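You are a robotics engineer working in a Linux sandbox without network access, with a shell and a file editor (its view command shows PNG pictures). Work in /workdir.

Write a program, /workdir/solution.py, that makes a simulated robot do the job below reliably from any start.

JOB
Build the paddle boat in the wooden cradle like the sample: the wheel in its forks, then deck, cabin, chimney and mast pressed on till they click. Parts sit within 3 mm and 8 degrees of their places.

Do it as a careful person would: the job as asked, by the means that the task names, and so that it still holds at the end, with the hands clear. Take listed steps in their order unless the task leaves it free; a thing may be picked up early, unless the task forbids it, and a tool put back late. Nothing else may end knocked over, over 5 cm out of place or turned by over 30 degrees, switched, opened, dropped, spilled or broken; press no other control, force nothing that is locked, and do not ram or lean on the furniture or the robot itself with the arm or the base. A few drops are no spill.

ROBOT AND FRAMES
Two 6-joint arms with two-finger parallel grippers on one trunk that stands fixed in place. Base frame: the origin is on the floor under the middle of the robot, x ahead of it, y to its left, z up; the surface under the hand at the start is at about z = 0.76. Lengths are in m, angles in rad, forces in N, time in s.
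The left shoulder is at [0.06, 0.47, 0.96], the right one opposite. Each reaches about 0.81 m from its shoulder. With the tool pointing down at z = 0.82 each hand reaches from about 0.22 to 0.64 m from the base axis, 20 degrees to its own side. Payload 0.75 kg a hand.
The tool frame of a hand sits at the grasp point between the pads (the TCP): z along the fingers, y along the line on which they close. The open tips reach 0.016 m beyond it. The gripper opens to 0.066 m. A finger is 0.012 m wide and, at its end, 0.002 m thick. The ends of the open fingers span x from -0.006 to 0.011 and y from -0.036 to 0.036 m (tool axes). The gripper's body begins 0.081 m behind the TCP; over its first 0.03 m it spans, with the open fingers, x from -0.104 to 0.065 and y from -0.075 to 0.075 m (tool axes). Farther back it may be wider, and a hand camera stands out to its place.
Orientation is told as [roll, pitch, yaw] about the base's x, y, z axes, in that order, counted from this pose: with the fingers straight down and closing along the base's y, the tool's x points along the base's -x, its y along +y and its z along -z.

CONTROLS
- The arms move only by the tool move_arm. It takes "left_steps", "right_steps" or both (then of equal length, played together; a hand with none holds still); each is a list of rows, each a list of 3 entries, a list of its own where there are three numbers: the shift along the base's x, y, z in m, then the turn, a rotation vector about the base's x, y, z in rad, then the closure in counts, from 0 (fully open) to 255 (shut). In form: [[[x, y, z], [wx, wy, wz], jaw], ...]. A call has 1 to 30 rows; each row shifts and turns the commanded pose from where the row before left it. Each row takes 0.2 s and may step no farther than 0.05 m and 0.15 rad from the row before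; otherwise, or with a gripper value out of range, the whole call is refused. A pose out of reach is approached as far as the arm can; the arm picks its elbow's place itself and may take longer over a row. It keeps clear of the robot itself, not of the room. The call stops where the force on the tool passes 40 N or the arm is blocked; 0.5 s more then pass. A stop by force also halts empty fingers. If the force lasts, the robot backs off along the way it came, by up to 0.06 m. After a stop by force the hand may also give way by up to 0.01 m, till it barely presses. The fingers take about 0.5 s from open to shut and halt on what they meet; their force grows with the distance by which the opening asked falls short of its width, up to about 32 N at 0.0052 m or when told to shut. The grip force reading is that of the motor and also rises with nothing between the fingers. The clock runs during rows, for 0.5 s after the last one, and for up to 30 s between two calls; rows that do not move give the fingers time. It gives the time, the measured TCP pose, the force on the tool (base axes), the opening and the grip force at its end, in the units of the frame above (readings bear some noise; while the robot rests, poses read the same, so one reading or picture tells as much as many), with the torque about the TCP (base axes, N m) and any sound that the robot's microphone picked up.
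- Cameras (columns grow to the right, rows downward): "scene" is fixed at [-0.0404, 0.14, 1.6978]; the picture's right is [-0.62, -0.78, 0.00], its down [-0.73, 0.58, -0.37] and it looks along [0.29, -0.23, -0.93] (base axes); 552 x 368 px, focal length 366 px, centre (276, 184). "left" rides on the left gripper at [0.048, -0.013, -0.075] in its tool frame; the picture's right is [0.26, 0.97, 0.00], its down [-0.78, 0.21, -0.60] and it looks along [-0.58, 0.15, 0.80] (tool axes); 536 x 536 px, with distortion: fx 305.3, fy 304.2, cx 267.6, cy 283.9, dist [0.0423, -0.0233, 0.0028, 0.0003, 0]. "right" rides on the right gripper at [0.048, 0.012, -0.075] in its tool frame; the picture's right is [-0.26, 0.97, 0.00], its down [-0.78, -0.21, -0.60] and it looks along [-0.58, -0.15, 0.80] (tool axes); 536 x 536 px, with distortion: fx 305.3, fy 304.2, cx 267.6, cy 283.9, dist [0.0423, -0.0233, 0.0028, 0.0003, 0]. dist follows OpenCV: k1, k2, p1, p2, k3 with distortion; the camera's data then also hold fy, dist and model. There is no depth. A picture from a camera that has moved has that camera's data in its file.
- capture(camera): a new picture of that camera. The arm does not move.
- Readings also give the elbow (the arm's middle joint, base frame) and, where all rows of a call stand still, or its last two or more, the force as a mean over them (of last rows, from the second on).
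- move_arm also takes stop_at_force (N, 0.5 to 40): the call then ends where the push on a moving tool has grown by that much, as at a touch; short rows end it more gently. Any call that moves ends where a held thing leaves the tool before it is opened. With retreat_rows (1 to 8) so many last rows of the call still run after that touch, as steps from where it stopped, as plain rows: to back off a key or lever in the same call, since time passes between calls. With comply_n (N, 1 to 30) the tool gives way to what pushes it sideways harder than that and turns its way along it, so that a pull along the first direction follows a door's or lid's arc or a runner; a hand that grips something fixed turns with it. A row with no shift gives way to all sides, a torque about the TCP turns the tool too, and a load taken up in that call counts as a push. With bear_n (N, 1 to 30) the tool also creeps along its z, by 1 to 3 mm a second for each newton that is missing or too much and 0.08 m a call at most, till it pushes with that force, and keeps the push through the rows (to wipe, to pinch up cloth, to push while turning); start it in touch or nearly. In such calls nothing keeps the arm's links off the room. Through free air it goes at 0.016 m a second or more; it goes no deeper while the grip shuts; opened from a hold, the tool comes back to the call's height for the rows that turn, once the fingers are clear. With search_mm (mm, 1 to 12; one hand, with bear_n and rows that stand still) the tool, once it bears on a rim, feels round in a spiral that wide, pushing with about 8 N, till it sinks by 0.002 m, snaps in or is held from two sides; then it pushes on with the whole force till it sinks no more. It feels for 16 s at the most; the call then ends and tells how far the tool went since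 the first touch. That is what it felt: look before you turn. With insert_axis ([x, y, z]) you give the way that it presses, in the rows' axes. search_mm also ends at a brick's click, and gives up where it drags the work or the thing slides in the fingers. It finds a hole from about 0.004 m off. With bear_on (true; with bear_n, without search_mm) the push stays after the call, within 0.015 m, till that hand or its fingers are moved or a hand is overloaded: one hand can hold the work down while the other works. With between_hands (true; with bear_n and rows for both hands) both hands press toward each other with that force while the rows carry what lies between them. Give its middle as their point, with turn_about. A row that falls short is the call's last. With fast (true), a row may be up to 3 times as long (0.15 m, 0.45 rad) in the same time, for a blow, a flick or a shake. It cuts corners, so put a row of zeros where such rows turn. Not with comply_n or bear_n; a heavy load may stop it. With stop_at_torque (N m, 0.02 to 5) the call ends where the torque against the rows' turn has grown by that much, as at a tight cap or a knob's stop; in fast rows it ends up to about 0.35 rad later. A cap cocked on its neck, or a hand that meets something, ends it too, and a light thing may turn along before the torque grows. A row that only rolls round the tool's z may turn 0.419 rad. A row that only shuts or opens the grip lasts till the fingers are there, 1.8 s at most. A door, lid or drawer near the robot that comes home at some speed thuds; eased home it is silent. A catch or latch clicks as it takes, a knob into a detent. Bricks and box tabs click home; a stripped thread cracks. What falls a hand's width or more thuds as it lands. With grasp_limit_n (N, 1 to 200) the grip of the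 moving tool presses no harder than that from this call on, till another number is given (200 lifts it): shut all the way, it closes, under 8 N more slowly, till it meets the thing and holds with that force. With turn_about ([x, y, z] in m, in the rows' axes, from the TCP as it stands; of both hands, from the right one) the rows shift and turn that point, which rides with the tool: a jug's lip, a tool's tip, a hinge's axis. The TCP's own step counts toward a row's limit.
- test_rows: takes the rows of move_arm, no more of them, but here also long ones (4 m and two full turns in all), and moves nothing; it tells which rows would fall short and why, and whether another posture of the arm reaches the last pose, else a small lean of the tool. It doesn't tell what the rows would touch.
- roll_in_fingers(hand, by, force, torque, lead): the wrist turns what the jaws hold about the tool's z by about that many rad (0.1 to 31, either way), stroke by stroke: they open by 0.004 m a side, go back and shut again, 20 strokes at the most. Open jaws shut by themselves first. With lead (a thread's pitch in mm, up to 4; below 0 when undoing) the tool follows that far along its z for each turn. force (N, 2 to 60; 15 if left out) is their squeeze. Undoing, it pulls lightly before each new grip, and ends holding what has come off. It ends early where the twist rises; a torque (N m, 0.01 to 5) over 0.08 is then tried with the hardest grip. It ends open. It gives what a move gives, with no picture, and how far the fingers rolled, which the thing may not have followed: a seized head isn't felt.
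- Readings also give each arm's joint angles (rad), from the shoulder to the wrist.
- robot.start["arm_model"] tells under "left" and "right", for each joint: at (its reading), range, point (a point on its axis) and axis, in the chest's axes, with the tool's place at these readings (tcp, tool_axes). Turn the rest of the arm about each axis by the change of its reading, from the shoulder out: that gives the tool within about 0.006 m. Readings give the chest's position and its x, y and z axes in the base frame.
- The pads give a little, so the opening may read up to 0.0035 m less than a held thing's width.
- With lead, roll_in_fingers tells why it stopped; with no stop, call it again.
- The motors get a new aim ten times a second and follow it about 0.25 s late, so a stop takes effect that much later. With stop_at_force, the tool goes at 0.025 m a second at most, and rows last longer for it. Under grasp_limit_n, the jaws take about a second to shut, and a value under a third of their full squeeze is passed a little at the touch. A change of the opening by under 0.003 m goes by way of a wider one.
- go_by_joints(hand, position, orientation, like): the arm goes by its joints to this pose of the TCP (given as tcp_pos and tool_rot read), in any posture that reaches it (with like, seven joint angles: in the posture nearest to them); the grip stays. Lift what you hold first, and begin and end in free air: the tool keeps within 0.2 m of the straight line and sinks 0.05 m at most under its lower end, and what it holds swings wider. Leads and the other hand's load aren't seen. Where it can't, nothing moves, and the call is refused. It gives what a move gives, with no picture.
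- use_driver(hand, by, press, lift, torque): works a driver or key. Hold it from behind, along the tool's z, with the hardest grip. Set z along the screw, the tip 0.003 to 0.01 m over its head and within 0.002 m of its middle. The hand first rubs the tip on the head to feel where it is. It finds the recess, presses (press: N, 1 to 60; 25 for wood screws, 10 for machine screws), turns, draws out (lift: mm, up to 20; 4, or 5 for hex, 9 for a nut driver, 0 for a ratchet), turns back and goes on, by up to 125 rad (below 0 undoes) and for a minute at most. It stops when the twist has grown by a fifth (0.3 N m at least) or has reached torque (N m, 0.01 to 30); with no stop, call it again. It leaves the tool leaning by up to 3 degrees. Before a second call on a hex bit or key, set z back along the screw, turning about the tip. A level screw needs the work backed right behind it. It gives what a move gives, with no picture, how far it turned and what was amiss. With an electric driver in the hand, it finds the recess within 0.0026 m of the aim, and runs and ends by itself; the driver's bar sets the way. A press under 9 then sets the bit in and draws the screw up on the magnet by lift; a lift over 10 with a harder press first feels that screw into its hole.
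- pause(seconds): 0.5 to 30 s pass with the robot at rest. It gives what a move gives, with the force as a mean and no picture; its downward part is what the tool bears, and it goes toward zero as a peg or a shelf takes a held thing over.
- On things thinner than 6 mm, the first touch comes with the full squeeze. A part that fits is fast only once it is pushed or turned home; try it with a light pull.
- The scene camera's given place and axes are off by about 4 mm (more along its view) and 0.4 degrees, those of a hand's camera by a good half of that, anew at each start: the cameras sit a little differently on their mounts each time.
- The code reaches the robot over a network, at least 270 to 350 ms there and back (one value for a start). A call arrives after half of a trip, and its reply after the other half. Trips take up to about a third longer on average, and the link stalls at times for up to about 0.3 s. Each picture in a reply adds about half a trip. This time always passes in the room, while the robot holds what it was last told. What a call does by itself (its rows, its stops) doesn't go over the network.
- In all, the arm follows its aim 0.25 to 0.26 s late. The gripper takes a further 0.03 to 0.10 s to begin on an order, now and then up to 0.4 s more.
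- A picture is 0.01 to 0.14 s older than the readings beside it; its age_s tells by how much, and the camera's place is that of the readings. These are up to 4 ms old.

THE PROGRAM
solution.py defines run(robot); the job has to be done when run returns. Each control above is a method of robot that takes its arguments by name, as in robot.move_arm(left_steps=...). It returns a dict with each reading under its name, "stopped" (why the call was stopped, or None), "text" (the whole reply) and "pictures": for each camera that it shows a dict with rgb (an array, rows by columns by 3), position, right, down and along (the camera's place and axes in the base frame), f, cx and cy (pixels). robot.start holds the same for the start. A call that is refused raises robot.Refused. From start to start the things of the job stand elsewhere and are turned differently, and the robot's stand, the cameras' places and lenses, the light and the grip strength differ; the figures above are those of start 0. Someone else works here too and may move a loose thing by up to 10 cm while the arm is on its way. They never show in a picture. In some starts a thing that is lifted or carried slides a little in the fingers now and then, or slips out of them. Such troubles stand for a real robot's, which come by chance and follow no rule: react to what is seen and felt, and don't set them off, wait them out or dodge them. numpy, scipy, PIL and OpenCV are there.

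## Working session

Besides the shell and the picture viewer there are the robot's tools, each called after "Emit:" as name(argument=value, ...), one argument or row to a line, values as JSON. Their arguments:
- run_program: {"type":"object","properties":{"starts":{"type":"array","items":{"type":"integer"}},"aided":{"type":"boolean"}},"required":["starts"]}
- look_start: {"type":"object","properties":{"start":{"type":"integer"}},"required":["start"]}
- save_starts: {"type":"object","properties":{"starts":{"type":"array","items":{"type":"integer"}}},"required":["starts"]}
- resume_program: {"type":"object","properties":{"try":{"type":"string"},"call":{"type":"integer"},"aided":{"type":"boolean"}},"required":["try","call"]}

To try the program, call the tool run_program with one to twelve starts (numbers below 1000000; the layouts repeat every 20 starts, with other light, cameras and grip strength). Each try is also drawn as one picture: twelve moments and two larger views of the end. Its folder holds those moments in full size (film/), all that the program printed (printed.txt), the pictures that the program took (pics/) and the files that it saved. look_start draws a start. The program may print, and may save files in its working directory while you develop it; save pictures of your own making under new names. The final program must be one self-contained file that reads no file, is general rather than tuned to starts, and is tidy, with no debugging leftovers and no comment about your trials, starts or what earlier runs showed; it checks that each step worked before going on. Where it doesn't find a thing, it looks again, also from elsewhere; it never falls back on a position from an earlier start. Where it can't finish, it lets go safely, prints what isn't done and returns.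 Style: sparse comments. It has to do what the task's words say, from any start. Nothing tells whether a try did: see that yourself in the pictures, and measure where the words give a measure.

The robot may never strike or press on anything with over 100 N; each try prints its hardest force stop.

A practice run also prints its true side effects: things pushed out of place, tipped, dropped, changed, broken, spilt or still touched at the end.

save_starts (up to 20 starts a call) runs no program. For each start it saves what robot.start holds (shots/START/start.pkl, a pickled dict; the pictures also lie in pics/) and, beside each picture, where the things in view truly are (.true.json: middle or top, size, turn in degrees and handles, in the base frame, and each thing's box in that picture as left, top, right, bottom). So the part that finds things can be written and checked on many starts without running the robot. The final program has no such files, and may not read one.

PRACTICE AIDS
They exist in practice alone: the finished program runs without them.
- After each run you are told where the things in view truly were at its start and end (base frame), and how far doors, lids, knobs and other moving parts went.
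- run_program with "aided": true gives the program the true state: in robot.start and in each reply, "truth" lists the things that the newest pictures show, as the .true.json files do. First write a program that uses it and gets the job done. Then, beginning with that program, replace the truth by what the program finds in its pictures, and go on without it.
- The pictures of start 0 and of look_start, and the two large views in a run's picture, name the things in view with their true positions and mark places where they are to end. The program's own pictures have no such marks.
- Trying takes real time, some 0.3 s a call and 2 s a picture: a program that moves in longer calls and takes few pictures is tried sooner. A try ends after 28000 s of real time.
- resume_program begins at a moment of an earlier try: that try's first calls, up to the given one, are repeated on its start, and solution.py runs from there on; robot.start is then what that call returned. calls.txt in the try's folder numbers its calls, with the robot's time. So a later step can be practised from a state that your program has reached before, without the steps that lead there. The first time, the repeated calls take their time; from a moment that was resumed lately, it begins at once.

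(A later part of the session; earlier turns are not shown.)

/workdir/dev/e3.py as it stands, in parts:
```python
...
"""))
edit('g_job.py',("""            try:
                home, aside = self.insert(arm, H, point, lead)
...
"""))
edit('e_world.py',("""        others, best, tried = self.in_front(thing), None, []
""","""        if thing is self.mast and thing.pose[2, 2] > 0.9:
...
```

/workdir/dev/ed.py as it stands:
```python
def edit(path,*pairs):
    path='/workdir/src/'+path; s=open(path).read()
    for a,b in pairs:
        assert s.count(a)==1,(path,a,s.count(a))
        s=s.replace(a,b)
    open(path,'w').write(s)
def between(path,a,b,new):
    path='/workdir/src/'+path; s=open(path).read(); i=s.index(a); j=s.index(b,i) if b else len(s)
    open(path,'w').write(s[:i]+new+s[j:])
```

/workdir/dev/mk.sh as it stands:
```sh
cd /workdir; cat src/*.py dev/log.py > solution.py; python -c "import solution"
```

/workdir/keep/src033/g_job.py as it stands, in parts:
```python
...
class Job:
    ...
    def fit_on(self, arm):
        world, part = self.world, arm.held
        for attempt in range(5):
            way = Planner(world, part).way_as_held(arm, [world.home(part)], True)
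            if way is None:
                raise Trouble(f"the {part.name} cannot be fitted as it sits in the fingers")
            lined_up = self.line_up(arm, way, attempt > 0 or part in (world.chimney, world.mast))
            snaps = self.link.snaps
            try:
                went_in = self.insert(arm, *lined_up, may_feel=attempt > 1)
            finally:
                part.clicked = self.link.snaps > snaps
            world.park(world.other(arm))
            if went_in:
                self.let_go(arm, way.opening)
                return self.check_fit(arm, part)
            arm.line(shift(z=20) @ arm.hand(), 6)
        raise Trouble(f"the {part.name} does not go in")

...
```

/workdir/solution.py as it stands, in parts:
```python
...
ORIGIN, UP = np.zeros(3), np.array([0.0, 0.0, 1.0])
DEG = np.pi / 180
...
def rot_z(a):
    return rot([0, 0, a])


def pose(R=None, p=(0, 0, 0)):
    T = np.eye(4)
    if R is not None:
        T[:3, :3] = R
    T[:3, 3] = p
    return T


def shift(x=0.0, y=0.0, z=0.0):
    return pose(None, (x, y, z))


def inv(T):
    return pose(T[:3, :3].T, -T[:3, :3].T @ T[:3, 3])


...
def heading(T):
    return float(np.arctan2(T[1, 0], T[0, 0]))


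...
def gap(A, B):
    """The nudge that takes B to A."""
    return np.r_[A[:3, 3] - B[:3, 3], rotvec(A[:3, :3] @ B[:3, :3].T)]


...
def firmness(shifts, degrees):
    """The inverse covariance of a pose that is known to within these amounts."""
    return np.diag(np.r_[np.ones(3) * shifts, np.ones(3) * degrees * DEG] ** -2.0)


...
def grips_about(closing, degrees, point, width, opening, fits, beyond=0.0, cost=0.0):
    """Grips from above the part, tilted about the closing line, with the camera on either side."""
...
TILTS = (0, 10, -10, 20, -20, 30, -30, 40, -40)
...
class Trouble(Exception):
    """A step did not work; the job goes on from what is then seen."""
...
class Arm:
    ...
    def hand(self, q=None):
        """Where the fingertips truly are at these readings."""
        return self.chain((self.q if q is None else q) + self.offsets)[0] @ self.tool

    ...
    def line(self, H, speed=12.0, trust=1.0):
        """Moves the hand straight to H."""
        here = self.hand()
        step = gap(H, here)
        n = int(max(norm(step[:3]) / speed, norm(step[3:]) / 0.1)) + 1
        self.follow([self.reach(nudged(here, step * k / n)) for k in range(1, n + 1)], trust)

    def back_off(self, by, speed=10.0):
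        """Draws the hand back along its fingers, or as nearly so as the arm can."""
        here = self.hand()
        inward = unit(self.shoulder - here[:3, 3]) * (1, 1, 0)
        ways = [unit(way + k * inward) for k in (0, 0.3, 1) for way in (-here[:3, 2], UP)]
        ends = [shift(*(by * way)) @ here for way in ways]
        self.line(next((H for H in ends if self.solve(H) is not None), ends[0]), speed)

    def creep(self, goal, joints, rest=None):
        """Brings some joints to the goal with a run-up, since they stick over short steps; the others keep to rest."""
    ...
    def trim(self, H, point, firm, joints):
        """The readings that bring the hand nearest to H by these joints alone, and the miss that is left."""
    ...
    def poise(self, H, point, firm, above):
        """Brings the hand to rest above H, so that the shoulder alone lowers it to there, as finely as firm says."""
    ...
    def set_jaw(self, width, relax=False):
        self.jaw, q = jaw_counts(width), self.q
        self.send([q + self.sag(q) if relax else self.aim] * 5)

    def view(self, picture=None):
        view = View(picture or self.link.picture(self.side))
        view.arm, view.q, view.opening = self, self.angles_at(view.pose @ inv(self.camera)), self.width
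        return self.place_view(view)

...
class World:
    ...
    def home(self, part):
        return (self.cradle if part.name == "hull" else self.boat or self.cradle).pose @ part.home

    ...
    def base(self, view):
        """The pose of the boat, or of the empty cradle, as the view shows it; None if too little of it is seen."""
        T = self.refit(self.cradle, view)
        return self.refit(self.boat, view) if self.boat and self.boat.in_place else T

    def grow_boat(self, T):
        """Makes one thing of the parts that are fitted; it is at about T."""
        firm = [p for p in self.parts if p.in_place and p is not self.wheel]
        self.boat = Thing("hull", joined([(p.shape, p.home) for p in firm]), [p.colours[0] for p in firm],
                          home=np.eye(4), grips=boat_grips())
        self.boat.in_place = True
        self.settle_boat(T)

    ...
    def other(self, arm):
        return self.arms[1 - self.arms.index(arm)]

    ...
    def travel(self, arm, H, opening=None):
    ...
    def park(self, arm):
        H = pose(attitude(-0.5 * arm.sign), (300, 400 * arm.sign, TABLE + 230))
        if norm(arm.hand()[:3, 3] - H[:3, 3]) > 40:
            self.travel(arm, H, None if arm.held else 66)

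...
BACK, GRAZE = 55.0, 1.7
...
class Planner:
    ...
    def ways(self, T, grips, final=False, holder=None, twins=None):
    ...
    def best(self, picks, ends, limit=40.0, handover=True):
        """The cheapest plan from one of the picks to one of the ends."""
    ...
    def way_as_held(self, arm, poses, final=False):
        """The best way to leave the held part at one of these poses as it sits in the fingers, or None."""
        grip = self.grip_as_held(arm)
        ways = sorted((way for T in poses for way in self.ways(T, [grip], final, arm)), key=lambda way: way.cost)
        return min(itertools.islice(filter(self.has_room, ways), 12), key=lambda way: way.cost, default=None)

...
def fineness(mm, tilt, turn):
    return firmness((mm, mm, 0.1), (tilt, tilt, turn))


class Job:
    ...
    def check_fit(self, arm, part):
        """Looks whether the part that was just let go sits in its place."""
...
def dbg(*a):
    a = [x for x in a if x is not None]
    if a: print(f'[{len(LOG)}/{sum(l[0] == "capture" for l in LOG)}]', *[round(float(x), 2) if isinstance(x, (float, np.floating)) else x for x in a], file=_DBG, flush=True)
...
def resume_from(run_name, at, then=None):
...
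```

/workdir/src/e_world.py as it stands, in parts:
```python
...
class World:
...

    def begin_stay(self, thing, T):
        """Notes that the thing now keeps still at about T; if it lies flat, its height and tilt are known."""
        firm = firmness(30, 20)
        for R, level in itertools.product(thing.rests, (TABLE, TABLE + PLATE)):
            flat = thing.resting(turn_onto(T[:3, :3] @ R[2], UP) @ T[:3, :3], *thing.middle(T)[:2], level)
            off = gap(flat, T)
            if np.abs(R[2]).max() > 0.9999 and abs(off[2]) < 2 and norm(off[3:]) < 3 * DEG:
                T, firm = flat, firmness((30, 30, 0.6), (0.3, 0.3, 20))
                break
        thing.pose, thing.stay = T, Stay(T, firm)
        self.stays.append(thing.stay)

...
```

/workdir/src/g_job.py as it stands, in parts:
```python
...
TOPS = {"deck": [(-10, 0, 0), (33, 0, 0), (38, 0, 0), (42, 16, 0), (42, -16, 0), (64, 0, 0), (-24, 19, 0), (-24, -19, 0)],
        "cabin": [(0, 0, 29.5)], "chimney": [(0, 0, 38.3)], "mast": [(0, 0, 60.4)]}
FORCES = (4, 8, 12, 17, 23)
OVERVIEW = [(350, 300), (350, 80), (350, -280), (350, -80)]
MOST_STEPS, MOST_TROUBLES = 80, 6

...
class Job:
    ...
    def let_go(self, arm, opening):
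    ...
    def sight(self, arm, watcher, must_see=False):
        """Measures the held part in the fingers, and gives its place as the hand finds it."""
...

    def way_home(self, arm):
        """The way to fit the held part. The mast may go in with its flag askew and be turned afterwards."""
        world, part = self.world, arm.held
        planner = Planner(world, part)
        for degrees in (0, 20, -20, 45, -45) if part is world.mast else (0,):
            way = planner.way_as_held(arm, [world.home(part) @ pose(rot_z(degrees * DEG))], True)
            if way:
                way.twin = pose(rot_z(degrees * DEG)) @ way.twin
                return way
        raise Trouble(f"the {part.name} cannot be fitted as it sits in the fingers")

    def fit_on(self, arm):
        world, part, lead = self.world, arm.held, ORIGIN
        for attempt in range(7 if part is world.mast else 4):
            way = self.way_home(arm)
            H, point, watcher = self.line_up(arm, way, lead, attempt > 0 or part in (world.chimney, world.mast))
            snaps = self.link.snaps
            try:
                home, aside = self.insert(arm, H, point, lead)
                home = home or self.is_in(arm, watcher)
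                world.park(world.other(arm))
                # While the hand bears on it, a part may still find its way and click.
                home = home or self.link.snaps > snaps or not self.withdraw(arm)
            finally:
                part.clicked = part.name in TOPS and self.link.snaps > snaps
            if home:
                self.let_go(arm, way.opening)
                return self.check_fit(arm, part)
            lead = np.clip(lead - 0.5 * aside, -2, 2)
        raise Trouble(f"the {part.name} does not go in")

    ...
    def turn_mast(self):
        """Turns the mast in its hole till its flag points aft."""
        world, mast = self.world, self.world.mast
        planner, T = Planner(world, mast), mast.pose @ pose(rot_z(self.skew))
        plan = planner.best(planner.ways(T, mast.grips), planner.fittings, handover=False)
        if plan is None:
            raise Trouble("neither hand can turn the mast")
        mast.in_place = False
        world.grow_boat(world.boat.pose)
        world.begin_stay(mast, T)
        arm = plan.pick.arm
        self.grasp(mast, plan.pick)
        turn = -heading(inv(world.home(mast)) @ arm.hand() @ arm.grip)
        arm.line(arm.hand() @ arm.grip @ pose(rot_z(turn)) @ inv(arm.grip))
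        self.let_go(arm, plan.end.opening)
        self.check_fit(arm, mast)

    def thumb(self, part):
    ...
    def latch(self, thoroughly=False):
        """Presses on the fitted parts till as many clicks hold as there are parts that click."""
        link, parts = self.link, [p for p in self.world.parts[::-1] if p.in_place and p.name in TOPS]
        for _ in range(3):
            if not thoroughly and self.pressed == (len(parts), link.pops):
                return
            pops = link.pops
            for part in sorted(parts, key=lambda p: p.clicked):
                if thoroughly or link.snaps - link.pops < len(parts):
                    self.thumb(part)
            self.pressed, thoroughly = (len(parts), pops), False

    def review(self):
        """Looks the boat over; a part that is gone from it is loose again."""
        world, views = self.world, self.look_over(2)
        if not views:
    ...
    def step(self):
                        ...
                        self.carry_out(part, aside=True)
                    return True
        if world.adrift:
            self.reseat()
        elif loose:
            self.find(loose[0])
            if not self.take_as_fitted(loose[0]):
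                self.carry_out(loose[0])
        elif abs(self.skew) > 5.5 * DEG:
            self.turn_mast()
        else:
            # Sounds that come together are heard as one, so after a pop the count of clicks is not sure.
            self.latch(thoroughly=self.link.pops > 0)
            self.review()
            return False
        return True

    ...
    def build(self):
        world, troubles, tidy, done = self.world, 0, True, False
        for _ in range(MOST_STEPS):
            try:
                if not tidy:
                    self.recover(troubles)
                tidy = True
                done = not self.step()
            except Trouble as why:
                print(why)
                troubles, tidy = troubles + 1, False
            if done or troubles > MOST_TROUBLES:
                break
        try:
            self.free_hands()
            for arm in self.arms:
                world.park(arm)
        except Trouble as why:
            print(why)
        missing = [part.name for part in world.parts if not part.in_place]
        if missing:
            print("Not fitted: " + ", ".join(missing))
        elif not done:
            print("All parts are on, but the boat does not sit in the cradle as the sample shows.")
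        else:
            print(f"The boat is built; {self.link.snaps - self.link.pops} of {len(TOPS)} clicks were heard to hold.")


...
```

```bash
cd /workdir && sh dev/mk.sh && cat >> solution.py <<'EOF'

def _twist(job, grips, by):
    world, mast = job.world, job.world.mast
    planner = Planner(world, mast)
    T = world.home(mast) @ pose(rot_z(job.skew))
    picks = planner.ways(T, grips); ends = planner.ways(world.home(mast) @ pose(rot_z(job.skew + by)), grips, True)
    plan = planner.best(picks, ends, handover=False); way = plan.pick; arm = way.arm
    held = inv(mast.pose) @ way.hand
    world.park(world.other(arm))
    mast.in_place = False; mast.pose = None; world.grow_boat(world.boat.pose)
    world.travel(arm, way.hand @ shift(z=-BACK), way.opening)
    B = world.base(arm.view())
    P = B @ mast.home; H = P @ held; firm = fineness(0.6, 2, 2)
    arm.line(shift(z=9) @ H); arm.poise(H, ORIGIN, firm, 9); poised = arm.q
    for attempt in range(6):
        arm.creep(arm.trim(H, ORIGIN, firm, [1])[0], [1], poised)
        if abs(gap(arm.hand(), H)[2]) < 1.5: break
    arm.set_jaw(0)
    dbg('gripped', arm.side, np.round((inv(P) @ arm.hand())[:3, 3], 1), arm.width, job.link.reading[arm.side + '_ft_torque'])
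    H = arm.hand()
    for s in (0.33, 0.66, 1):
        arm.line(P @ pose(rot_z(by * s)) @ inv(P) @ H)
        dbg('  turned', np.round((inv(P) @ arm.hand())[:3, 3], 1), arm.width, job.link.reading[arm.side + '_ft_torque'], job.link.reading[arm.side + '_force'])
        arm.view()
    arm.set_jaw(way.opening, relax=True); arm.back_off(BACK)
    mast.pose = P @ pose(rot_z(job.skew + by / 2))
    job.check_fit(arm, mast)

def _exp(job):
    mast = job.world.mast
    pole = [g for g in mast.grips if g.fits]
    flag = grips_about(Y, TILTS[:3], (-14, 0, 46), 1.6, 20, True)
    for grips in (pole, flag, pole, flag):
        by = -job.skew if abs(job.skew) > 6 * DEG else 20 * DEG
        dbg('skew', job.skew / DEG, 'by', by / DEG, 'pole' if grips is pole else 'flag')
        try: _twist(job, grips, by)
        except Trouble as e: print(e)
resume_from('039_start133', 47, _exp)
EOF
```

```text
(no output)
```

Emit:
resume_program(
  try="039_start133",
  call=289,
)

```text
start 133: the program ran to its end; ended at 761 s after 72 calls; force stops 0; side effects: none; picture: runs/040_start133/film.png
truly, at the start (base frame, m): red hull middle [0.338, 0.244, 0.774], turned -85.0 degrees; green paddle wheel middle [0.43, 0.16, 0.779], turned -90.0 degrees; yellow deck middle [0.305, -0.195, 0.766], turned -83.0 degrees; blue cabin middle [0.475, -0.062, 0.778], turned 124.0 degrees; orange chimney middle [0.287, -0.022, 0.782], turned -126.0 degrees; purple mast middle [0.413, -0.182, 0.764], turned -33.0 degrees; glued sample boat middle [0.502, 0.076, 0.817], turned -90.0 degrees; marker pen middle [0.555, 0.1, 0.769], turned -78.0 degrees; kitchen scale tare button middle [0.519, -0.255, 0.779], slid to -0.0 (shut 0.0, open 0.002)
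truly, at the end (base frame, m): red hull middle [0.375, 0.015, 0.784], turned -90.0 degrees; green paddle wheel middle [0.376, 0.079, 0.791], turned -90.0 degrees; yellow deck middle [0.374, 0.015, 0.799], turned -90.0 degrees; blue cabin middle [0.374, 0.005, 0.819], turned 89.0 degrees; orange chimney middle [0.46, 0.054, 0.769], turned -163.0 degrees; purple mast middle [0.37, -0.024, 0.833], turned 112.0 degrees; glued sample boat middle [0.502, 0.076, 0.817], turned -90.0 degrees; marker pen middle [0.555, 0.1, 0.769], turned -78.0 degrees; kitchen scale tare button middle [0.519, -0.255, 0.779], slid to -0.0 (shut 0.0, open 0.002); kitchen scale middle [0.605, -0.2, 0.769], turned -90.0 degrees; sealer timer middle [0.727, -0.116, 0.79], turned to -51.4 degrees (shut -120.0, open 120.0); olive towel middle [0.695, 0.2, 0.781]
truly, parts that move: kitchen scale tare button slides from 0 (shut) to 2 (open) mm: -0 at the start, -0 to -0 on the way, -0 at the end; sealer timer turns from -120 (shut) to 120 (open) degrees: -51.4 at the start, -51.4 to -51.4 on the way, -51.4 at the end; sealer arm turns from -20 (shut) to 0 (open) degrees: -20 at the start, -20 to -20 on the way, -20 at the end
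calls 72 pictures 24 real 123 cpu 20
```

```bash
cd /workdir && cut -c1-170 runs/040_start133/dbg.txt
```

```text
[0/0] skew 26.0 by -26.0 pole
[7/1] gripped right [-1.5  0.8 47.9] 5.2 [-0.22, 0.01, 0.04]
[8/1]   turned [-1.8 -0.1 47.5] 5.0 [-0.16, 0.17, 0.12] [10.8, 13.3, 0.8]
[10/2]   turned [-1.8  0.6 48. ] 5.4 [-0.18, 0.24, 0.18] [9.3, 12.6, 0.5]
[12/3]   turned [-1.8  1.1 47.8] 5.4 [-0.14, 0.27, 0.04] [9.6, 12.6, 0.9]
[18/6]   seat [-0.8  0.1  0.4 -0.3  0.1  0.9] 0.7 808
[18/6]   mast sits [-0.2 -0.6  0.5  0.3 -0.1 15.3] 0.83 snaps 4 pops 0
[18/6] skew 15.3 by -15.3 flag
[27/7] gripped right [-13.6  -3.1  45.2] 0.9 [-0.15, 0.04, -0.02]
[28/7]   turned [-14.7  -3.6  45.4] 0.8 [-0.28, 0.37, 0.31] [10.3, 13.5, 0.9]
[30/8]   turned [-14.5  -0.4  45.2] 0.6 [-0.2, 0.29, 0.15] [9.9, 15.8, 0.4]
[32/9]   turned [-14.8  -1.1  45.5] 1.3 [-0.17, 0.36, 0.32] [4.5, 9.1, -1.7]
[38/12]   seat [-0.7  0.4  0.5  0.1 -0.1 -0.1] 0.73 797
[38/12]   mast sits [-0.1  0.1  0.   0.2  0.1  5.7] 0.9 snaps 4 pops 0
[38/12] skew 5.7 by 20.0 pole
[44/13] gripped right [-1.2  0.9 46.4] 5.3 [0.09, -0.2, 0.01]
[45/13]   heard pop
[45/13]   turned [-2.1  0.5 47.8] 5.3 [0.1, -0.18, -0.03] [-12.1, -12.7, -1.1]
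[47/14]   turned [-1.8  0.6 47.3] 5.3 [0.07, -0.14, -0.09] [-11.2, -13.3, 1.4]
[49/15]   turned [-2.   0.5 47.1] 5.3 [0.12, -0.14, -0.06] [-12.7, -13.9, 0.6]
[55/18]   seat [-0.8  0.5  0.5 -0.1 -0.3  0.1] 0.77 934
[55/18]   mast sits [-0.2  0.   0.8  0.1  0.3 27.4] 0.9 snaps 4 pops 1
[55/18] skew 27.4 by -27.4 flag
[61/19] gripped right [-13.4  -5.3  46.3] 1.1 [-0.09, 0.01, 0.01]
[62/19]   heard snap
[62/19]   turned [-14.5  -4.5  45. ] 1.1 [-0.32, 0.33, 0.3] [11.1, 13.8, 1.6]
[64/20]   heard pop
[64/20]   turned [-15.8  -4.7  45.5] 3.0 [-0.33, 0.58, 0.61] [8.4, 12.7, 2.1]
[66/21]   turned [-15.7  -2.8  46.1] 5.0 [-0.24, 0.78, 0.7] [-0.1, 6.8, 0.9]
[72/24]   seat [-0.9 -0.7  1.2 -0.1 -0.  -0.2] 0.72 705
[72/24]   mast sits [-0.   0.1  0.4  0.6 -0.1 22.1] 0.86 snaps 5 pops 2
```

```bash
cd /workdir/dev && cat > e4.py <<'EOF'
from ed import *
between('g_job.py',"    def way_home(self, arm):","    def fit_on(self, arm):","")
edit('g_job.py',("""            way = self.way_home(arm)
""","""            way = Planner(world, part).way_as_held(arm, [world.home(part)], True)
            if way is None:
                raise Trouble(f"the {part.name} cannot be fitted as it sits in the fingers")
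"""),
("""        world.begin_stay(mast, T)
""","""        world.begin_stay(mast, T, firmness(0.5, (0.5, 0.5, 5)))
"""),
("""        turn = -heading(inv(world.home(mast)) @ arm.hand() @ arm.grip)
        arm.line(arm.hand() @ arm.grip @ pose(rot_z(turn)) @ inv(arm.grip))
        self.let_go(arm, plan.end.opening)
        self.check_fit(arm, mast)
""","""        for _ in range(3):
            home = self.sight(arm, None)
            turn = -heading(inv(home) @ arm.hand() @ arm.grip)
            dbg("  turn", turn / DEG)
            if abs(turn) < 2 * DEG:
                break
            arm.line(home @ pose(rot_z(turn)) @ inv(home) @ arm.hand())
        self.let_go(arm, plan.end.opening)
        self.check_fit(arm, mast)
        if abs(self.skew) > MOST_SKEW:
            raise Trouble("the mast's flag does not point aft")
"""),
("abs(self.skew) > 5.5 * DEG","abs(self.skew) > MOST_SKEW"),
("FORCES = (4, 8, 12, 17, 23)\n","FORCES = (4, 8, 12, 17, 23)\nMOST_SKEW = 6 * DEG\n"))
edit('e_world.py',("""    def begin_stay(self, thing, T):
        \"\"\"Notes that the thing now keeps still at about T; if it lies flat, its height and tilt are known.\"\"\"
        firm = firmness(30, 20)
""","""    def begin_stay(self, thing, T, firm=firmness(30, 20)):
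        \"\"\"Notes that the thing now keeps still at about T; if it lies flat, its height and tilt are known.\"\"\"
"""))
EOF
python e4.py; cd ..; sh dev/mk.sh; echo "resume_from('039_start133', 47)" >> solution.py
```

```text
(no output)
```

Emit:
resume_program(
  try="039_start133",
  call=289,
)

```text
start 133: the program ran to its end; ended at 913 s after 128 calls; force stops 0; side effects: none; picture: runs/041_start133/film.png
truly, at the start (base frame, m): red hull middle [0.338, 0.244, 0.774], turned -85.0 degrees; green paddle wheel middle [0.43, 0.16, 0.779], turned -90.0 degrees; yellow deck middle [0.305, -0.195, 0.766], turned -83.0 degrees; blue cabin middle [0.475, -0.062, 0.778], turned 124.0 degrees; orange chimney middle [0.287, -0.022, 0.782], turned -126.0 degrees; purple mast middle [0.413, -0.182, 0.764], turned -33.0 degrees; glued sample boat middle [0.502, 0.076, 0.817], turned -90.0 degrees; marker pen middle [0.555, 0.1, 0.769], turned -78.0 degrees; kitchen scale tare button middle [0.519, -0.255, 0.779], slid to -0.0 (shut 0.0, open 0.002)
truly, at the end (base frame, m): red hull middle [0.375, 0.015, 0.784], turned -91.0 degrees; green paddle wheel middle [0.376, 0.079, 0.791], turned -91.0 degrees; yellow deck middle [0.375, 0.015, 0.798], turned -91.0 degrees; blue cabin middle [0.375, 0.004, 0.816], turned 90.0 degrees; orange chimney middle [0.376, 0.04, 0.82], turned -170.0 degrees; purple mast middle [0.375, -0.024, 0.831], turned 87.0 degrees; kitchen scale tare button middle [0.519, -0.255, 0.779], slid to -0.0 (shut 0.0, open 0.002); glued sample boat middle [0.502, 0.076, 0.817], turned -90.0 degrees; kitchen scale middle [0.605, -0.2, 0.769], turned -90.0 degrees
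truly, parts that move: kitchen scale tare button slides from 0 (shut) to 2 (open) mm: -0 at the start, -0 to -0 on the way, -0 at the end; sealer timer turns from -120 (shut) to 120 (open) degrees: -51.4 at the start, -51.4 to -51.4 on the way, -51.4 at the end
the mast's flag does not point aft
the chimney has left its place
The boat is built; 6 of 4 clicks were heard to hold.
calls 128 pictures 34 real 240 cpu 38
```

```bash
cd /workdir && cut -c1-170 runs/041_start133/dbg.txt
```

```text
[10/2]   at grip 0 [-2.3 -1.4 -0.6 -0.6  0.6  0.3]
[12/3]   slid [-1.4 -1.2  1.5  0.4  1.1  0.7] 0.78
[12/3]   turn -27.14
[14/4]   slid [-0.6  1.3 -0.  -1.8 -0.2 -6.4] 0.87
[14/4]   turn -7.93
[16/5]   turn 0.32
[21/7]   seat [-0.5 -0.1  0.2 -0.3  0.1 -0.7] 0.69 767
[21/7]   mast sits [-0.2 -0.6  0.5  0.4 -0.1  9.3] 0.88 snaps 4 pops 0
[21/7] !! the mast's flag does not point aft
[26/9]   seat [-0.5  0.6  0.8  0.1  0.1 -0.7] 0.61 776
[26/9]   review deck 0.79 322
[26/9]   review cabin 0.78 272
[26/9]   review chimney 0.29 262
[26/9] !! the chimney has left its place
[30/11]   seat [-0.5  0.7  1.   0.2  0.4 -0.8] 0.59 706
[30/11]   review deck 0.72 368
[30/11]   review cabin 0.71 313
[30/11]   review mast 0.72 286
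[34/13] chimney left left True 1.7
[43/15]   at grip 0 [ 0.2 -0.1  0.   0.9  0.4  0. ]
[51/18]   watched [ 0.3  0.8 -0.5 -1.2  0.1  0.4] 0.89
[51/18]   look 15.05
[55/20]   watched [ 0.1  0.1 -0.5 -0.4 -0.6 -0.1] 0.67
[55/20]   look 0.64
[56/20]   down [ 1.7 -0.3  1.6] [-2.7, 5.0, 3.6] 4
[57/20]   heard snap
[57/20]   down [1.5 0.1 1.3] [-2.2, -0.3, -0.1] 8
[64/22]   seat [-0.1  0.2  0.5 -0.2  0.  -0.7] 0.81 910
[64/22]   chimney sits [-0.   0.   0.2  0.1  0.  -0. ] 0.78 snaps 5 pops 0
[75/24]   at grip 2 [ 1.6  1.6 -0.2 -0.4 -0.1  0. ]
[76/24]   heard pop
[77/25]   slid [-0.2  1.  -5.5 -1.5  0.1 -4.6] 0.97
[77/25]   turn -13.12
[79/26]   turn 1.07
[84/28]   seat [-0.8  0.1  0.5 -0.2  0.1  0.9] 0.8 897
[84/28]   mast sits [-0.1 -0.8  1.2  0.1 -0.  -2.7] 0.83 snaps 5 pops 1
[91/29]   heard snap
[91/29]   fingertips on mast [0.3 0.3 1.4] 3.9
[97/30]   fingertips on chimney [ 0.3 -1.6  1. ] 3.3
[98/30]   thumb 4 [ 0.4 -3.   0.4] 2.4
[99/30]   thumb 8 [ 0.5 -2.9 -0. ] 7.9
[100/30]   thumb 12 [ 0.6 -2.9 -0.1] 10.7
[101/30]   thumb 17 [ 0.6 -2.7 -0.4] 17.3
[102/30]   thumb 23 [ 0.5 -2.7 -0.4] 17.7
[107/31]   heard snap
[107/31]   fingertips on cabin [ 0.6 -0.4  2.8] 5.7
[116/32]   fingertips on deck [-0.6 -1.   1.9] 6.4
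[117/32]   thumb 4 [-1.9 -1.4  1.6] 2.2
[118/32]   thumb 8 [-1.8 -1.6  1.5] 8.4
[119/32]   thumb 12 [-1.8 -1.7  1.3] 9.1
[120/32]   thumb 17 [-1.8 -1.9  1.1] 17.7
[121/32]   thumb 23 [-1.9 -2.   0.9] 19.2
[127/34]   seat [-1.   0.3  1.  -0.5  0.2 -1.1] 0.69 868
[127/34]   review deck 0.72 312
[127/34]   review cabin 0.82 270
[127/34]   review chimney 0.89 264
[127/34]   review mast 0.97 271
```

```bash
cd /workdir/dev && python - <<'EOF'
from ed import *
edit('g_job.py',("""            print(f"The boat is built; {self.link.snaps - self.link.pops} of {len(TOPS)} clicks were heard to hold.")
""","""            unheard = len(TOPS) - self.link.snaps + self.link.pops
            print("The boat is built" + (f", but {unheard} of its parts were not heard to click." if unheard > 0 else "."))
"""))
EOF
cd ..; sh dev/mk.sh; rm -rf keep/src041; cp -r src keep/src041
```

```text
(no output)
```

Emit:
run_program(
  starts=[120,121,125,128,132,134,135,136,138,139,143],
)

```text
start 120: the program ran to its end; ended at 698 s after 285 calls; force stops 0; side effects: none; picture: runs/042_start120/film.png
truly, at the start (base frame, m): red hull middle [0.299, 0.206, 0.774], turned 160.0 degrees; green paddle wheel middle [0.333, 0.11, 0.779], turned -103.0 degrees; yellow deck middle [0.279, -0.256, 0.766], turned -104.0 degrees; blue cabin middle [0.375, -0.176, 0.778], turned -107.0 degrees; orange chimney middle [0.363, -0.305, 0.782], turned 139.0 degrees; purple mast middle [0.349, -0.118, 0.774], turned 103.0 degrees; glued sample boat middle [0.452, 0.026, 0.817], turned -90.0 degrees; kitchen scale tare button middle [0.469, -0.305, 0.779], slid to -0.0 (shut 0.0, open 0.002); marker pen middle [0.505, 0.05, 0.769], turned -78.0 degrees; kitchen scale middle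 [0.555, -0.25, 0.769], turned -90.0 degrees
truly, at the end (base frame, m): red hull middle [0.325, -0.035, 0.784], turned -90.0 degrees; green paddle wheel middle [0.326, 0.028, 0.791], turned -90.0 degrees; yellow deck middle [0.325, -0.035, 0.798], turned -90.0 degrees; blue cabin middle [0.325, -0.045, 0.816], turned -90.0 degrees; orange chimney middle [0.325, -0.009, 0.82], turned 134.0 degrees; purple mast middle [0.325, -0.073, 0.831], turned 91.0 degrees; kitchen scale tare button middle [0.469, -0.305, 0.779], slid to -0.0 (shut 0.0, open 0.002); kitchen scale middle [0.555, -0.25, 0.769], turned -90.0 degrees
truly, parts that move: kitchen scale tare button slides from 0 (shut) to 2 (open) mm: -0 at the start, -0 to -0 on the way, -0 at the end; sealer timer turns from -120 (shut) to 120 (open) degrees: -51.4 at the start, -51.4 to -51.4 on the way, -51.4 at the end; sealer arm turns from -20 (shut) to 0 (open) degrees: -20 at the start, -20 to -20 on the way, -20 at the end
The boat is built.
calls 285 pictures 94 real 825 cpu 113

start 121: the program ran to its end; ended at 915 s after 403 calls; force stops 0; side effects: none; picture: runs/042_start121/film.png
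truly, at the start (base frame, m): red hull middle [0.393, 0.327, 0.774], turned -9.0 degrees; green paddle wheel middle [0.471, 0.204, 0.779], turned -105.0 degrees; yellow deck middle [0.415, -0.221, 0.766], turned 169.0 degrees; blue cabin middle [0.471, -0.088, 0.778], turned -14.0 degrees; orange chimney middle [0.582, -0.024, 0.782], turned -106.0 degrees; purple mast middle [0.438, 0.009, 0.774], turned -126.0 degrees; kitchen scale tare button middle [0.569, -0.205, 0.779], slid to -0.0 (shut 0.0, open 0.002); glued sample boat middle [0.552, 0.126, 0.817], turned -90.0 degrees; marker pen middle [0.605, 0.15, 0.769], turned -78.0 degrees; kitchen scale middle [0.655, -0.15, 0.769], turned -90.0 degrees
truly, at the end (base frame, m): red hull middle [0.424, 0.065, 0.784], turned -90.0 degrees; green paddle wheel middle [0.426, 0.128, 0.791], turned -90.0 degrees; yellow deck middle [0.424, 0.065, 0.798], turned -90.0 degrees; blue cabin middle [0.424, 0.055, 0.816], turned 90.0 degrees; orange chimney middle [0.424, 0.091, 0.82], turned -62.0 degrees; purple mast middle [0.424, 0.027, 0.831], turned 89.0 degrees; kitchen scale tare button middle [0.569, -0.205, 0.779], slid to -0.0 (shut 0.0, open 0.002); glued sample boat middle [0.552, 0.126, 0.817], turned -90.0 degrees
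truly, parts that move: kitchen scale tare button slides from 0 (shut) to 2 (open) mm: -0 at the start, -0 to -0 on the way, -0 at the end; sealer timer turns from -120 (shut) to 120 (open) degrees: -51.4 at the start, -51.4 to -51.4 on the way, -51.4 at the end; sealer arm turns from -20 (shut) to 0 (open) degrees: -20 at the start, -20 to -20 on the way, -20 at the end
the mast is not in the fingers as it was
The boat is built.
calls 403 pictures 109 real 1016 cpu 120

start 125: the program ran to its end; ended at 758 s after 332 calls; force stops 0; side effects: none; picture: runs/042_start125/film.png
truly, at the start (base frame, m): red hull middle [0.43, 0.239, 0.774], turned -51.0 degrees; green paddle wheel middle [0.38, 0.11, 0.779], turned -90.0 degrees; yellow deck middle [0.252, -0.272, 0.766], turned -95.0 degrees; blue cabin middle [0.377, -0.337, 0.778], turned 45.0 degrees; orange chimney middle [0.254, 0.033, 0.782], turned 158.0 degrees; purple mast middle [0.359, -0.1, 0.772], turned 36.0 degrees; glued sample boat middle [0.452, 0.026, 0.817], turned -90.0 degrees; marker pen middle [0.505, 0.05, 0.769], turned -78.0 degrees; olive towel middle [0.645, 0.149, 0.781]; kitchen scale tare button middle [0.469, -0.305, 0.779], slid to -0.0 (shut 0.0, open 0.002)
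truly, at the end (base frame, m): red hull middle [0.325, -0.037, 0.784], turned -90.0 degrees; green paddle wheel middle [0.325, 0.027, 0.791], turned -91.0 degrees; yellow deck middle [0.325, -0.037, 0.798], turned -90.0 degrees; blue cabin middle [0.325, -0.047, 0.816], turned 90.0 degrees; orange chimney middle [0.325, -0.011, 0.82], turned 153.0 degrees; purple mast middle [0.325, -0.075, 0.831], turned 90.0 degrees; kitchen scale tare button middle [0.469, -0.305, 0.779], slid to -0.0 (shut 0.0, open 0.002); kitchen scale middle [0.555, -0.25, 0.769], turned -90.0 degrees
truly, parts that move: kitchen scale tare button slides from 0 (shut) to 2 (open) mm: -0 at the start, -0 to -0 on the way, -0 at the end; sealer timer turns from -120 (shut) to 120 (open) degrees: -51.4 at the start, -51.4 to -51.4 on the way, -51.4 at the end
the hull is not where it was
The boat is built.
calls 332 pictures 106 real 860 cpu 114

start 128: the program ran to its end; ended at 627 s after 280 calls; force stops 0; side effects: none; picture: runs/042_start128/film.png
truly, at the start (base frame, m): red hull middle [0.462, 0.225, 0.774], turned -179.0 degrees; green paddle wheel middle [0.377, 0.148, 0.779], turned -85.0 degrees; yellow deck middle [0.259, -0.205, 0.766], turned -93.0 degrees; blue cabin middle [0.403, -0.074, 0.778], turned 151.0 degrees; orange chimney middle [0.46, -0.062, 0.782], turned 66.0 degrees; purple mast middle [0.36, -0.127, 0.764], turned 119.0 degrees; kitchen scale tare button middle [0.469, -0.255, 0.779], slid to -0.0 (shut 0.0, open 0.002); glued sample boat middle [0.452, 0.076, 0.817], turned -90.0 degrees; kitchen scale middle [0.555, -0.2, 0.769], turned -90.0 degrees; marker pen middle [0.505, 0.1, 0.769], turned -78.0 degrees; sealer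 timer middle [0.677, -0.117, 0.79], turned to -51.4 degrees (shut -120.0, open 120.0)
truly, at the end (base frame, m): red hull middle [0.324, 0.014, 0.784], turned -90.0 degrees; green paddle wheel middle [0.325, 0.078, 0.791], turned -90.0 degrees; yellow deck middle [0.324, 0.014, 0.798], turned -90.0 degrees; blue cabin middle [0.324, 0.003, 0.816], turned -90.0 degrees; orange chimney middle [0.324, 0.039, 0.82], turned 101.0 degrees; purple mast middle [0.324, -0.024, 0.831], turned 91.0 degrees; kitchen scale tare button middle [0.469, -0.255, 0.779], slid to -0.0 (shut 0.0, open 0.002); kitchen scale middle [0.555, -0.2, 0.769], turned -90.0 degrees; glued sample boat middle [0.452, 0.076, 0.817], turned -90.0 degrees; marker pen middle [0.505, 0.1, 0.769], turned -78.0 degrees
truly, parts that move: kitchen scale tare button slides from 0 (shut) to 2 (open) mm: -0 at the start, -0 to -0 on the way, -0 at the end; sealer timer turns from -120 (shut) to 120 (open) degrees: -51.4 at the start, -51.4 to -51.4 on the way, -51.4 at the end; sealer arm turns from -20 (shut) to 0 (open) degrees: -20 at the start, -20 to -20 on the way, -20 at the end
The boat is built.
calls 280 pictures 92 real 733 cpu 85

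start 132: the program ran to its end; ended at 656 s after 290 calls; force stops 0; side effects: none; picture: runs/042_start132/film.png
truly, at the start (base frame, m): red hull middle [0.366, 0.369, 0.774], turned 59.0 degrees; green paddle wheel middle [0.418, 0.155, 0.779], turned -100.0 degrees; yellow deck middle [0.323, -0.216, 0.766], turned -95.0 degrees; blue cabin middle [0.419, -0.281, 0.778], turned -9.0 degrees; orange chimney middle [0.401, -0.119, 0.782], turned 38.0 degrees; purple mast middle [0.283, -0.044, 0.764], turned -166.0 degrees; glued sample boat middle [0.502, 0.076, 0.817], turned -90.0 degrees; kitchen scale tare button middle [0.519, -0.255, 0.779], slid to -0.0 (shut 0.0, open 0.002); marker pen middle [0.555, 0.1, 0.769], turned -78.0 degrees; kitchen scale middle [0.605, -0.2, 0.769], turned -90.0 degrees; olive towel middle [0.695, 0.2, 0.781]
truly, at the end (base frame, m): red hull middle [0.375, 0.013, 0.784], turned -90.0 degrees; green paddle wheel middle [0.374, 0.076, 0.791], turned -90.0 degrees; yellow deck middle [0.375, 0.013, 0.798], turned -90.0 degrees; blue cabin middle [0.375, 0.003, 0.816], turned 90.0 degrees; orange chimney middle [0.375, 0.039, 0.82], turned 40.0 degrees; purple mast middle [0.375, -0.025, 0.831], turned 89.0 degrees; kitchen scale tare button middle [0.519, -0.255, 0.779], slid to -0.0 (shut 0.0, open 0.002); kitchen scale middle [0.605, -0.2, 0.769], turned -90.0 degrees; glued sample boat middle [0.502, 0.076, 0.817], turned -90.0 degrees
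truly, parts that move: kitchen scale tare button slides from 0 (shut) to 2 (open) mm: -0 at the start, -0 to -0 on the way, -0 at the end; sealer timer turns from -120 (shut) to 120 (open) degrees: -51.4 at the start, -51.4 to -51.4 on the way, -51.4 at the end; top stock drawer slides from 0 (shut) to 475 (open) mm: 0 at the start, 0 to 0 on the way, 0 at the end; second stock drawer slides from 0 (shut) to 475 (open) mm: 0 at the start, 0 to 0 on the way, 0 at the end; tool cupboard door turns from 0 (shut) to 108 (open) degrees: 0 at the start, 0 to 0 on the way, 0 at the end
The boat is built.
calls 290 pictures 88 real 722 cpu 75

start 134: the program ran to its end; ended at 922 s after 396 calls; force stops 0; side effects: none; picture: runs/042_start134/film.png
truly, at the start (base frame, m): red hull middle [0.401, 0.403, 0.774], turned -90.0 degrees; green paddle wheel middle [0.48, 0.31, 0.779], turned -90.0 degrees; yellow deck middle [0.36, -0.044, 0.766], turned -101.0 degrees; blue cabin middle [0.356, 0.154, 0.778], turned 154.0 degrees; orange chimney middle [0.505, 0.099, 0.782], turned 58.0 degrees; purple mast middle [0.373, 0.059, 0.772], turned 99.0 degrees; kitchen scale tare button middle [0.569, -0.105, 0.779], slid to -0.0 (shut 0.0, open 0.002); kitchen scale middle [0.655, -0.05, 0.769], turned -90.0 degrees; glued sample boat middle [0.552, 0.226, 0.817], turned -90.0 degrees; marker pen middle [0.605, 0.25, 0.769], turned -78.0 degrees
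truly, at the end (base frame, m): red hull middle [0.424, 0.165, 0.784], turned -90.0 degrees; green paddle wheel middle [0.424, 0.228, 0.791], turned -90.0 degrees; yellow deck middle [0.424, 0.165, 0.798], turned -90.0 degrees; blue cabin middle [0.424, 0.155, 0.816], turned 90.0 degrees; orange chimney middle [0.424, 0.191, 0.82], turned 5.0 degrees; purple mast middle [0.424, 0.127, 0.831], turned 91.0 degrees; glued sample boat middle [0.552, 0.226, 0.817], turned -90.0 degrees; marker pen middle [0.605, 0.25, 0.769], turned -78.0 degrees
truly, parts that move: kitchen scale tare button slides from 0 (shut) to 2 (open) mm: -0 at the start, -0 to -0 on the way, -0 at the end; sealer timer turns from -120 (shut) to 120 (open) degrees: -51.4 at the start, -51.4 to -51.4 on the way, -51.4 at the end; sealer arm turns from -20 (shut) to 0 (open) degrees: -20 at the start, -20 to -20 on the way, -20 at the end
the deck does not sit in its place
the wheel has left its place
The boat is built.
calls 396 pictures 128 real 1051 cpu 152

start 135: the program ran to its end; ended at 604 s after 258 calls; force stops 0; side effects: none; picture: runs/042_start135/film.png
truly, at the start (base frame, m): red hull middle [0.296, 0.309, 0.774], turned -42.0 degrees; green paddle wheel middle [0.361, 0.159, 0.779], turned -89.0 degrees; yellow deck middle [0.265, -0.215, 0.766], turned -84.0 degrees; blue cabin middle [0.346, -0.129, 0.778], turned 84.0 degrees; orange chimney middle [0.39, 0.045, 0.782], turned 16.0 degrees; purple mast middle [0.275, -0.031, 0.768], turned -27.0 degrees; glued sample boat middle [0.452, 0.076, 0.817], turned -90.0 degrees; kitchen scale tare button middle [0.469, -0.255, 0.779], slid to -0.0 (shut 0.0, open 0.002); kitchen scale middle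 [0.555, -0.2, 0.769], turned -90.0 degrees; marker pen middle [0.505, 0.1, 0.769], turned -78.0 degrees; sealer timer middle [0.677, -0.116, 0.79], turned to -51.4 degrees (shut -120.0, open 120.0); olive towel middle [0.645, 0.2, 0.781]
truly, at the end (base frame, m): red hull middle [0.324, 0.015, 0.784], turned -90.0 degrees; green paddle wheel middle [0.324, 0.078, 0.791], turned -90.0 degrees; yellow deck middle [0.324, 0.015, 0.798], turned -90.0 degrees; blue cabin middle [0.324, 0.004, 0.816], turned 90.0 degrees; orange chimney middle [0.324, 0.04, 0.82], turned -51.0 degrees; purple mast middle [0.324, -0.024, 0.831], turned 90.0 degrees; kitchen scale tare button middle [0.469, -0.255, 0.779], slid to -0.0 (shut 0.0, open 0.002); kitchen scale middle [0.555, -0.2, 0.769], turned -90.0 degrees; glued sample boat middle [0.452, 0.076, 0.817], turned -90.0 degrees; marker pen middle [0.505, 0.1, 0.769], turned -78.0 degrees
truly, parts that move: kitchen scale tare button slides from 0 (shut) to 2 (open) mm: -0 at the start, -0 to -0 on the way, -0 at the end; sealer timer turns from -120 (shut) to 120 (open) degrees: -51.4 at the start, -51.4 to -51.4 on the way, -51.4 at the end; sealer arm turns from -20 (shut) to 0 (open) degrees: -20 at the start, -20 to -20 on the way, -20 at the end
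The boat is built.
calls 258 pictures 87 real 703 cpu 87

start 136: the program ran to its end; ended at 584 s after 259 calls; force stops 0; side effects: none; picture: runs/042_start136/film.png
truly, at the start (base frame, m): red hull middle [0.387, 0.371, 0.774], turned 32.0 degrees; green paddle wheel middle [0.418, 0.249, 0.779], turned -86.0 degrees; yellow deck middle [0.302, -0.086, 0.766], turned -95.0 degrees; blue cabin middle [0.425, -0.044, 0.778], turned -145.0 degrees; orange chimney middle [0.447, 0.139, 0.782], turned -109.0 degrees; purple mast middle [0.441, -0.187, 0.764], turned 174.0 degrees; glued sample boat middle [0.502, 0.176, 0.817], turned -90.0 degrees; marker pen middle [0.555, 0.2, 0.769], turned -78.0 degrees; kitchen scale tare button middle [0.519, -0.155, 0.779], slid to -0.0 (shut 0.0, open 0.002); olive towel middle [0.695, 0.299, 0.781]; kitchen scale middle [0.605, -0.1, 0.769], turned -90.0 degrees
truly, at the end (base frame, m): red hull middle [0.375, 0.113, 0.784], turned -90.0 degrees; green paddle wheel middle [0.376, 0.177, 0.791], turned -90.0 degrees; yellow deck middle [0.375, 0.113, 0.798], turned -90.0 degrees; blue cabin middle [0.375, 0.103, 0.816], turned -90.0 degrees; orange chimney middle [0.375, 0.139, 0.82], turned 145.0 degrees; purple mast middle [0.375, 0.075, 0.831], turned 90.0 degrees; glued sample boat middle [0.502, 0.176, 0.817], turned -90.0 degrees; kitchen scale tare button middle [0.519, -0.155, 0.779], slid to -0.0 (shut 0.0, open 0.002); marker pen middle [0.555, 0.2, 0.769], turned -78.0 degrees
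truly, parts that move: kitchen scale tare button slides from 0 (shut) to 2 (open) mm: -0 at the start, -0 to -0 on the way, -0 at the end; sealer timer turns from -120 (shut) to 120 (open) degrees: -51.4 at the start, -51.4 to -51.4 on the way, -51.4 at the end; sealer arm turns from -20 (shut) to 0 (open) degrees: -20 at the start, -20 to -20 on the way, -20 at the end
The boat is built.
calls 259 pictures 90 real 670 cpu 77

start 138: the program ran to its end; ended at 697 s after 295 calls; force stops 0; side effects: none; picture: runs/042_start138/film.png
truly, at the start (base frame, m): red hull middle [0.383, 0.373, 0.774], turned 148.0 degrees; green paddle wheel middle [0.339, 0.203, 0.779], turned -97.0 degrees; yellow deck middle [0.274, -0.166, 0.766], turned -109.0 degrees; blue cabin middle [0.395, -0.108, 0.778], turned -170.0 degrees; orange chimney middle [0.447, -0.024, 0.782], turned -105.0 degrees; purple mast middle [0.337, 0.016, 0.774], turned 68.0 degrees; glued sample boat middle [0.452, 0.126, 0.817], turned -90.0 degrees; kitchen scale tare button middle [0.469, -0.205, 0.779], slid to -0.0 (shut 0.0, open 0.002); marker pen middle [0.505, 0.15, 0.769], turned -78.0 degrees; kitchen scale middle [0.555, -0.15, 0.769], turned -90.0 degrees; olive towel middle [0.645, 0.249, 0.781]; sealer timer middle [0.677, -0.067, 0.79], turned to -51.4 degrees (shut -120.0, open 120.0)
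truly, at the end (base frame, m): red hull middle [0.326, 0.064, 0.784], turned -90.0 degrees; green paddle wheel middle [0.325, 0.127, 0.791], turned -90.0 degrees; yellow deck middle [0.326, 0.064, 0.798], turned -90.0 degrees; blue cabin middle [0.326, 0.054, 0.816], turned -90.0 degrees; orange chimney middle [0.326, 0.09, 0.82], turned -147.0 degrees; purple mast middle [0.326, 0.026, 0.831], turned 91.0 degrees; kitchen scale tare button middle [0.469, -0.205, 0.779], slid to -0.0 (shut 0.0, open 0.002); glued sample boat middle [0.452, 0.126, 0.817], turned -90.0 degrees; marker pen middle [0.505, 0.15, 0.769], turned -78.0 degrees; kitchen scale middle [0.555, -0.15, 0.769], turned -90.0 degrees; olive towel middle [0.645, 0.249, 0.781]
truly, parts that move: kitchen scale tare button slides from 0 (shut) to 2 (open) mm: -0 at the start, -0 to -0 on the way, -0 at the end; sealer timer turns from -120 (shut) to 120 (open) degrees: -51.4 at the start, -51.4 to -51.4 on the way, -51.4 at the end; sealer arm turns from -20 (shut) to 0 (open) degrees: -20 at the start, -20 to -20 on the way, -20 at the end
the deck is not where it was
The boat is built.
calls 295 pictures 98 real 812 cpu 102

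start 139: the program ran to its end; ended at 652 s after 280 calls; force stops 0; side effects: none; picture: runs/042_start139/film.png
truly, at the start (base frame, m): red hull middle [0.359, 0.337, 0.774], turned 94.0 degrees; green paddle wheel middle [0.443, 0.249, 0.779], turned -88.0 degrees; yellow deck middle [0.354, -0.098, 0.766], turned -101.0 degrees; blue cabin middle [0.501, -0.029, 0.778], turned 60.0 degrees; orange chimney middle [0.428, -0.069, 0.782], turned -148.0 degrees; purple mast middle [0.433, 0.097, 0.774], turned -67.0 degrees; kitchen scale tare button middle [0.569, -0.155, 0.779], slid to -0.0 (shut 0.0, open 0.002); glued sample boat middle [0.552, 0.176, 0.817], turned -90.0 degrees; kitchen scale middle [0.655, -0.1, 0.769], turned -90.0 degrees; marker pen middle [0.605, 0.2, 0.769], turned -78.0 degrees
truly, at the end (base frame, m): red hull middle [0.424, 0.115, 0.784], turned -90.0 degrees; green paddle wheel middle [0.423, 0.179, 0.791], turned -90.0 degrees; yellow deck middle [0.424, 0.115, 0.798], turned -90.0 degrees; blue cabin middle [0.424, 0.105, 0.816], turned 90.0 degrees; orange chimney middle [0.425, 0.141, 0.82], turned -173.0 degrees; purple mast middle [0.424, 0.077, 0.831], turned 90.0 degrees; glued sample boat middle [0.552, 0.176, 0.817], turned -90.0 degrees; kitchen scale tare button middle [0.569, -0.155, 0.779], slid to -0.0 (shut 0.0, open 0.002)
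truly, parts that move: kitchen scale tare button slides from 0 (shut) to 2 (open) mm: -0 at the start, -0 to -0 on the way, -0 at the end; sealer timer turns from -120 (shut) to 120 (open) degrees: -51.4 at the start, -51.4 to -51.4 on the way, -51.4 at the end; sealer arm turns from -20 (shut) to 0 (open) degrees: -20 at the start, -20 to -20 on the way, -20 at the end; tool cupboard door turns from 0 (shut) to 108 (open) degrees: 0 at the start, 0 to 0 on the way, 0 at the end
The boat is built.
calls 280 pictures 90 real 748 cpu 92

start 143: the program ran to its end; ended at 944 s after 399 calls; force stops 1, the hardest at 43 N; side effects: none; picture: runs/042_start143/film.png
truly, at the start (base frame, m): red hull middle [0.369, 0.31, 0.774], turned 168.0 degrees; green paddle wheel middle [0.32, 0.146, 0.779], turned -71.0 degrees; yellow deck middle [0.285, -0.199, 0.766], turned -90.0 degrees; blue cabin middle [0.399, -0.274, 0.778], turned 35.0 degrees; orange chimney middle [0.369, 0.055, 0.792], turned -83.0 degrees; purple mast middle [0.428, -0.016, 0.77], turned 0.0 degrees; glued sample boat middle [0.502, 0.076, 0.817], turned -90.0 degrees; kitchen scale tare button middle [0.519, -0.255, 0.779], slid to -0.0 (shut 0.0, open 0.002); marker pen middle [0.555, 0.1, 0.769], turned -78.0 degrees; kitchen scale middle [0.605, -0.2, 0.769], turned -90.0 degrees; olive towel middle [0.695, 0.199, 0.781]; sealer timer middle [0.727, -0.117, 0.79], turned to -51.4 degrees (shut -120.0, open 120.0)
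truly, at the end (base frame, m): red hull middle [0.375, 0.015, 0.784], turned -91.0 degrees; green paddle wheel middle [0.376, 0.078, 0.791], turned -90.0 degrees; yellow deck middle [0.375, 0.015, 0.798], turned -91.0 degrees; blue cabin middle [0.374, 0.004, 0.816], turned 89.0 degrees; orange chimney middle [0.375, 0.04, 0.82], turned -171.0 degrees; purple mast middle [0.374, -0.023, 0.831], turned 91.0 degrees; kitchen scale tare button middle [0.519, -0.255, 0.779], slid to -0.0 (shut 0.0, open 0.002); kitchen scale middle [0.605, -0.2, 0.769], turned -90.0 degrees; glued sample boat middle [0.502, 0.076, 0.817], turned -90.0 degrees
truly, parts that move: kitchen scale tare button slides from 0 (shut) to 2 (open) mm: -0 at the start, -0 to -0 on the way, -0 at the end; sealer timer turns from -120 (shut) to 120 (open) degrees: -51.4 at the start, -51.4 to -51.4 on the way, -51.4 at the end; sealer arm turns from -20 (shut) to 0 (open) degrees: -20 at the start, -20 to -20 on the way, -20 at the end; tool cupboard door turns from 0 (shut) to 108 (open) degrees: 0 at the start, 0 to 0 on the way, 0 at the end
the arm was stopped: stopped in row 2 (right hand): the force on the tool passed its limit at 43 N (the readings are from after the stop); the commanded pose is now the measured one
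the mast is not in the fingers as it was
The boat is built.
calls 399 pictures 117 real 1078 cpu 156
```

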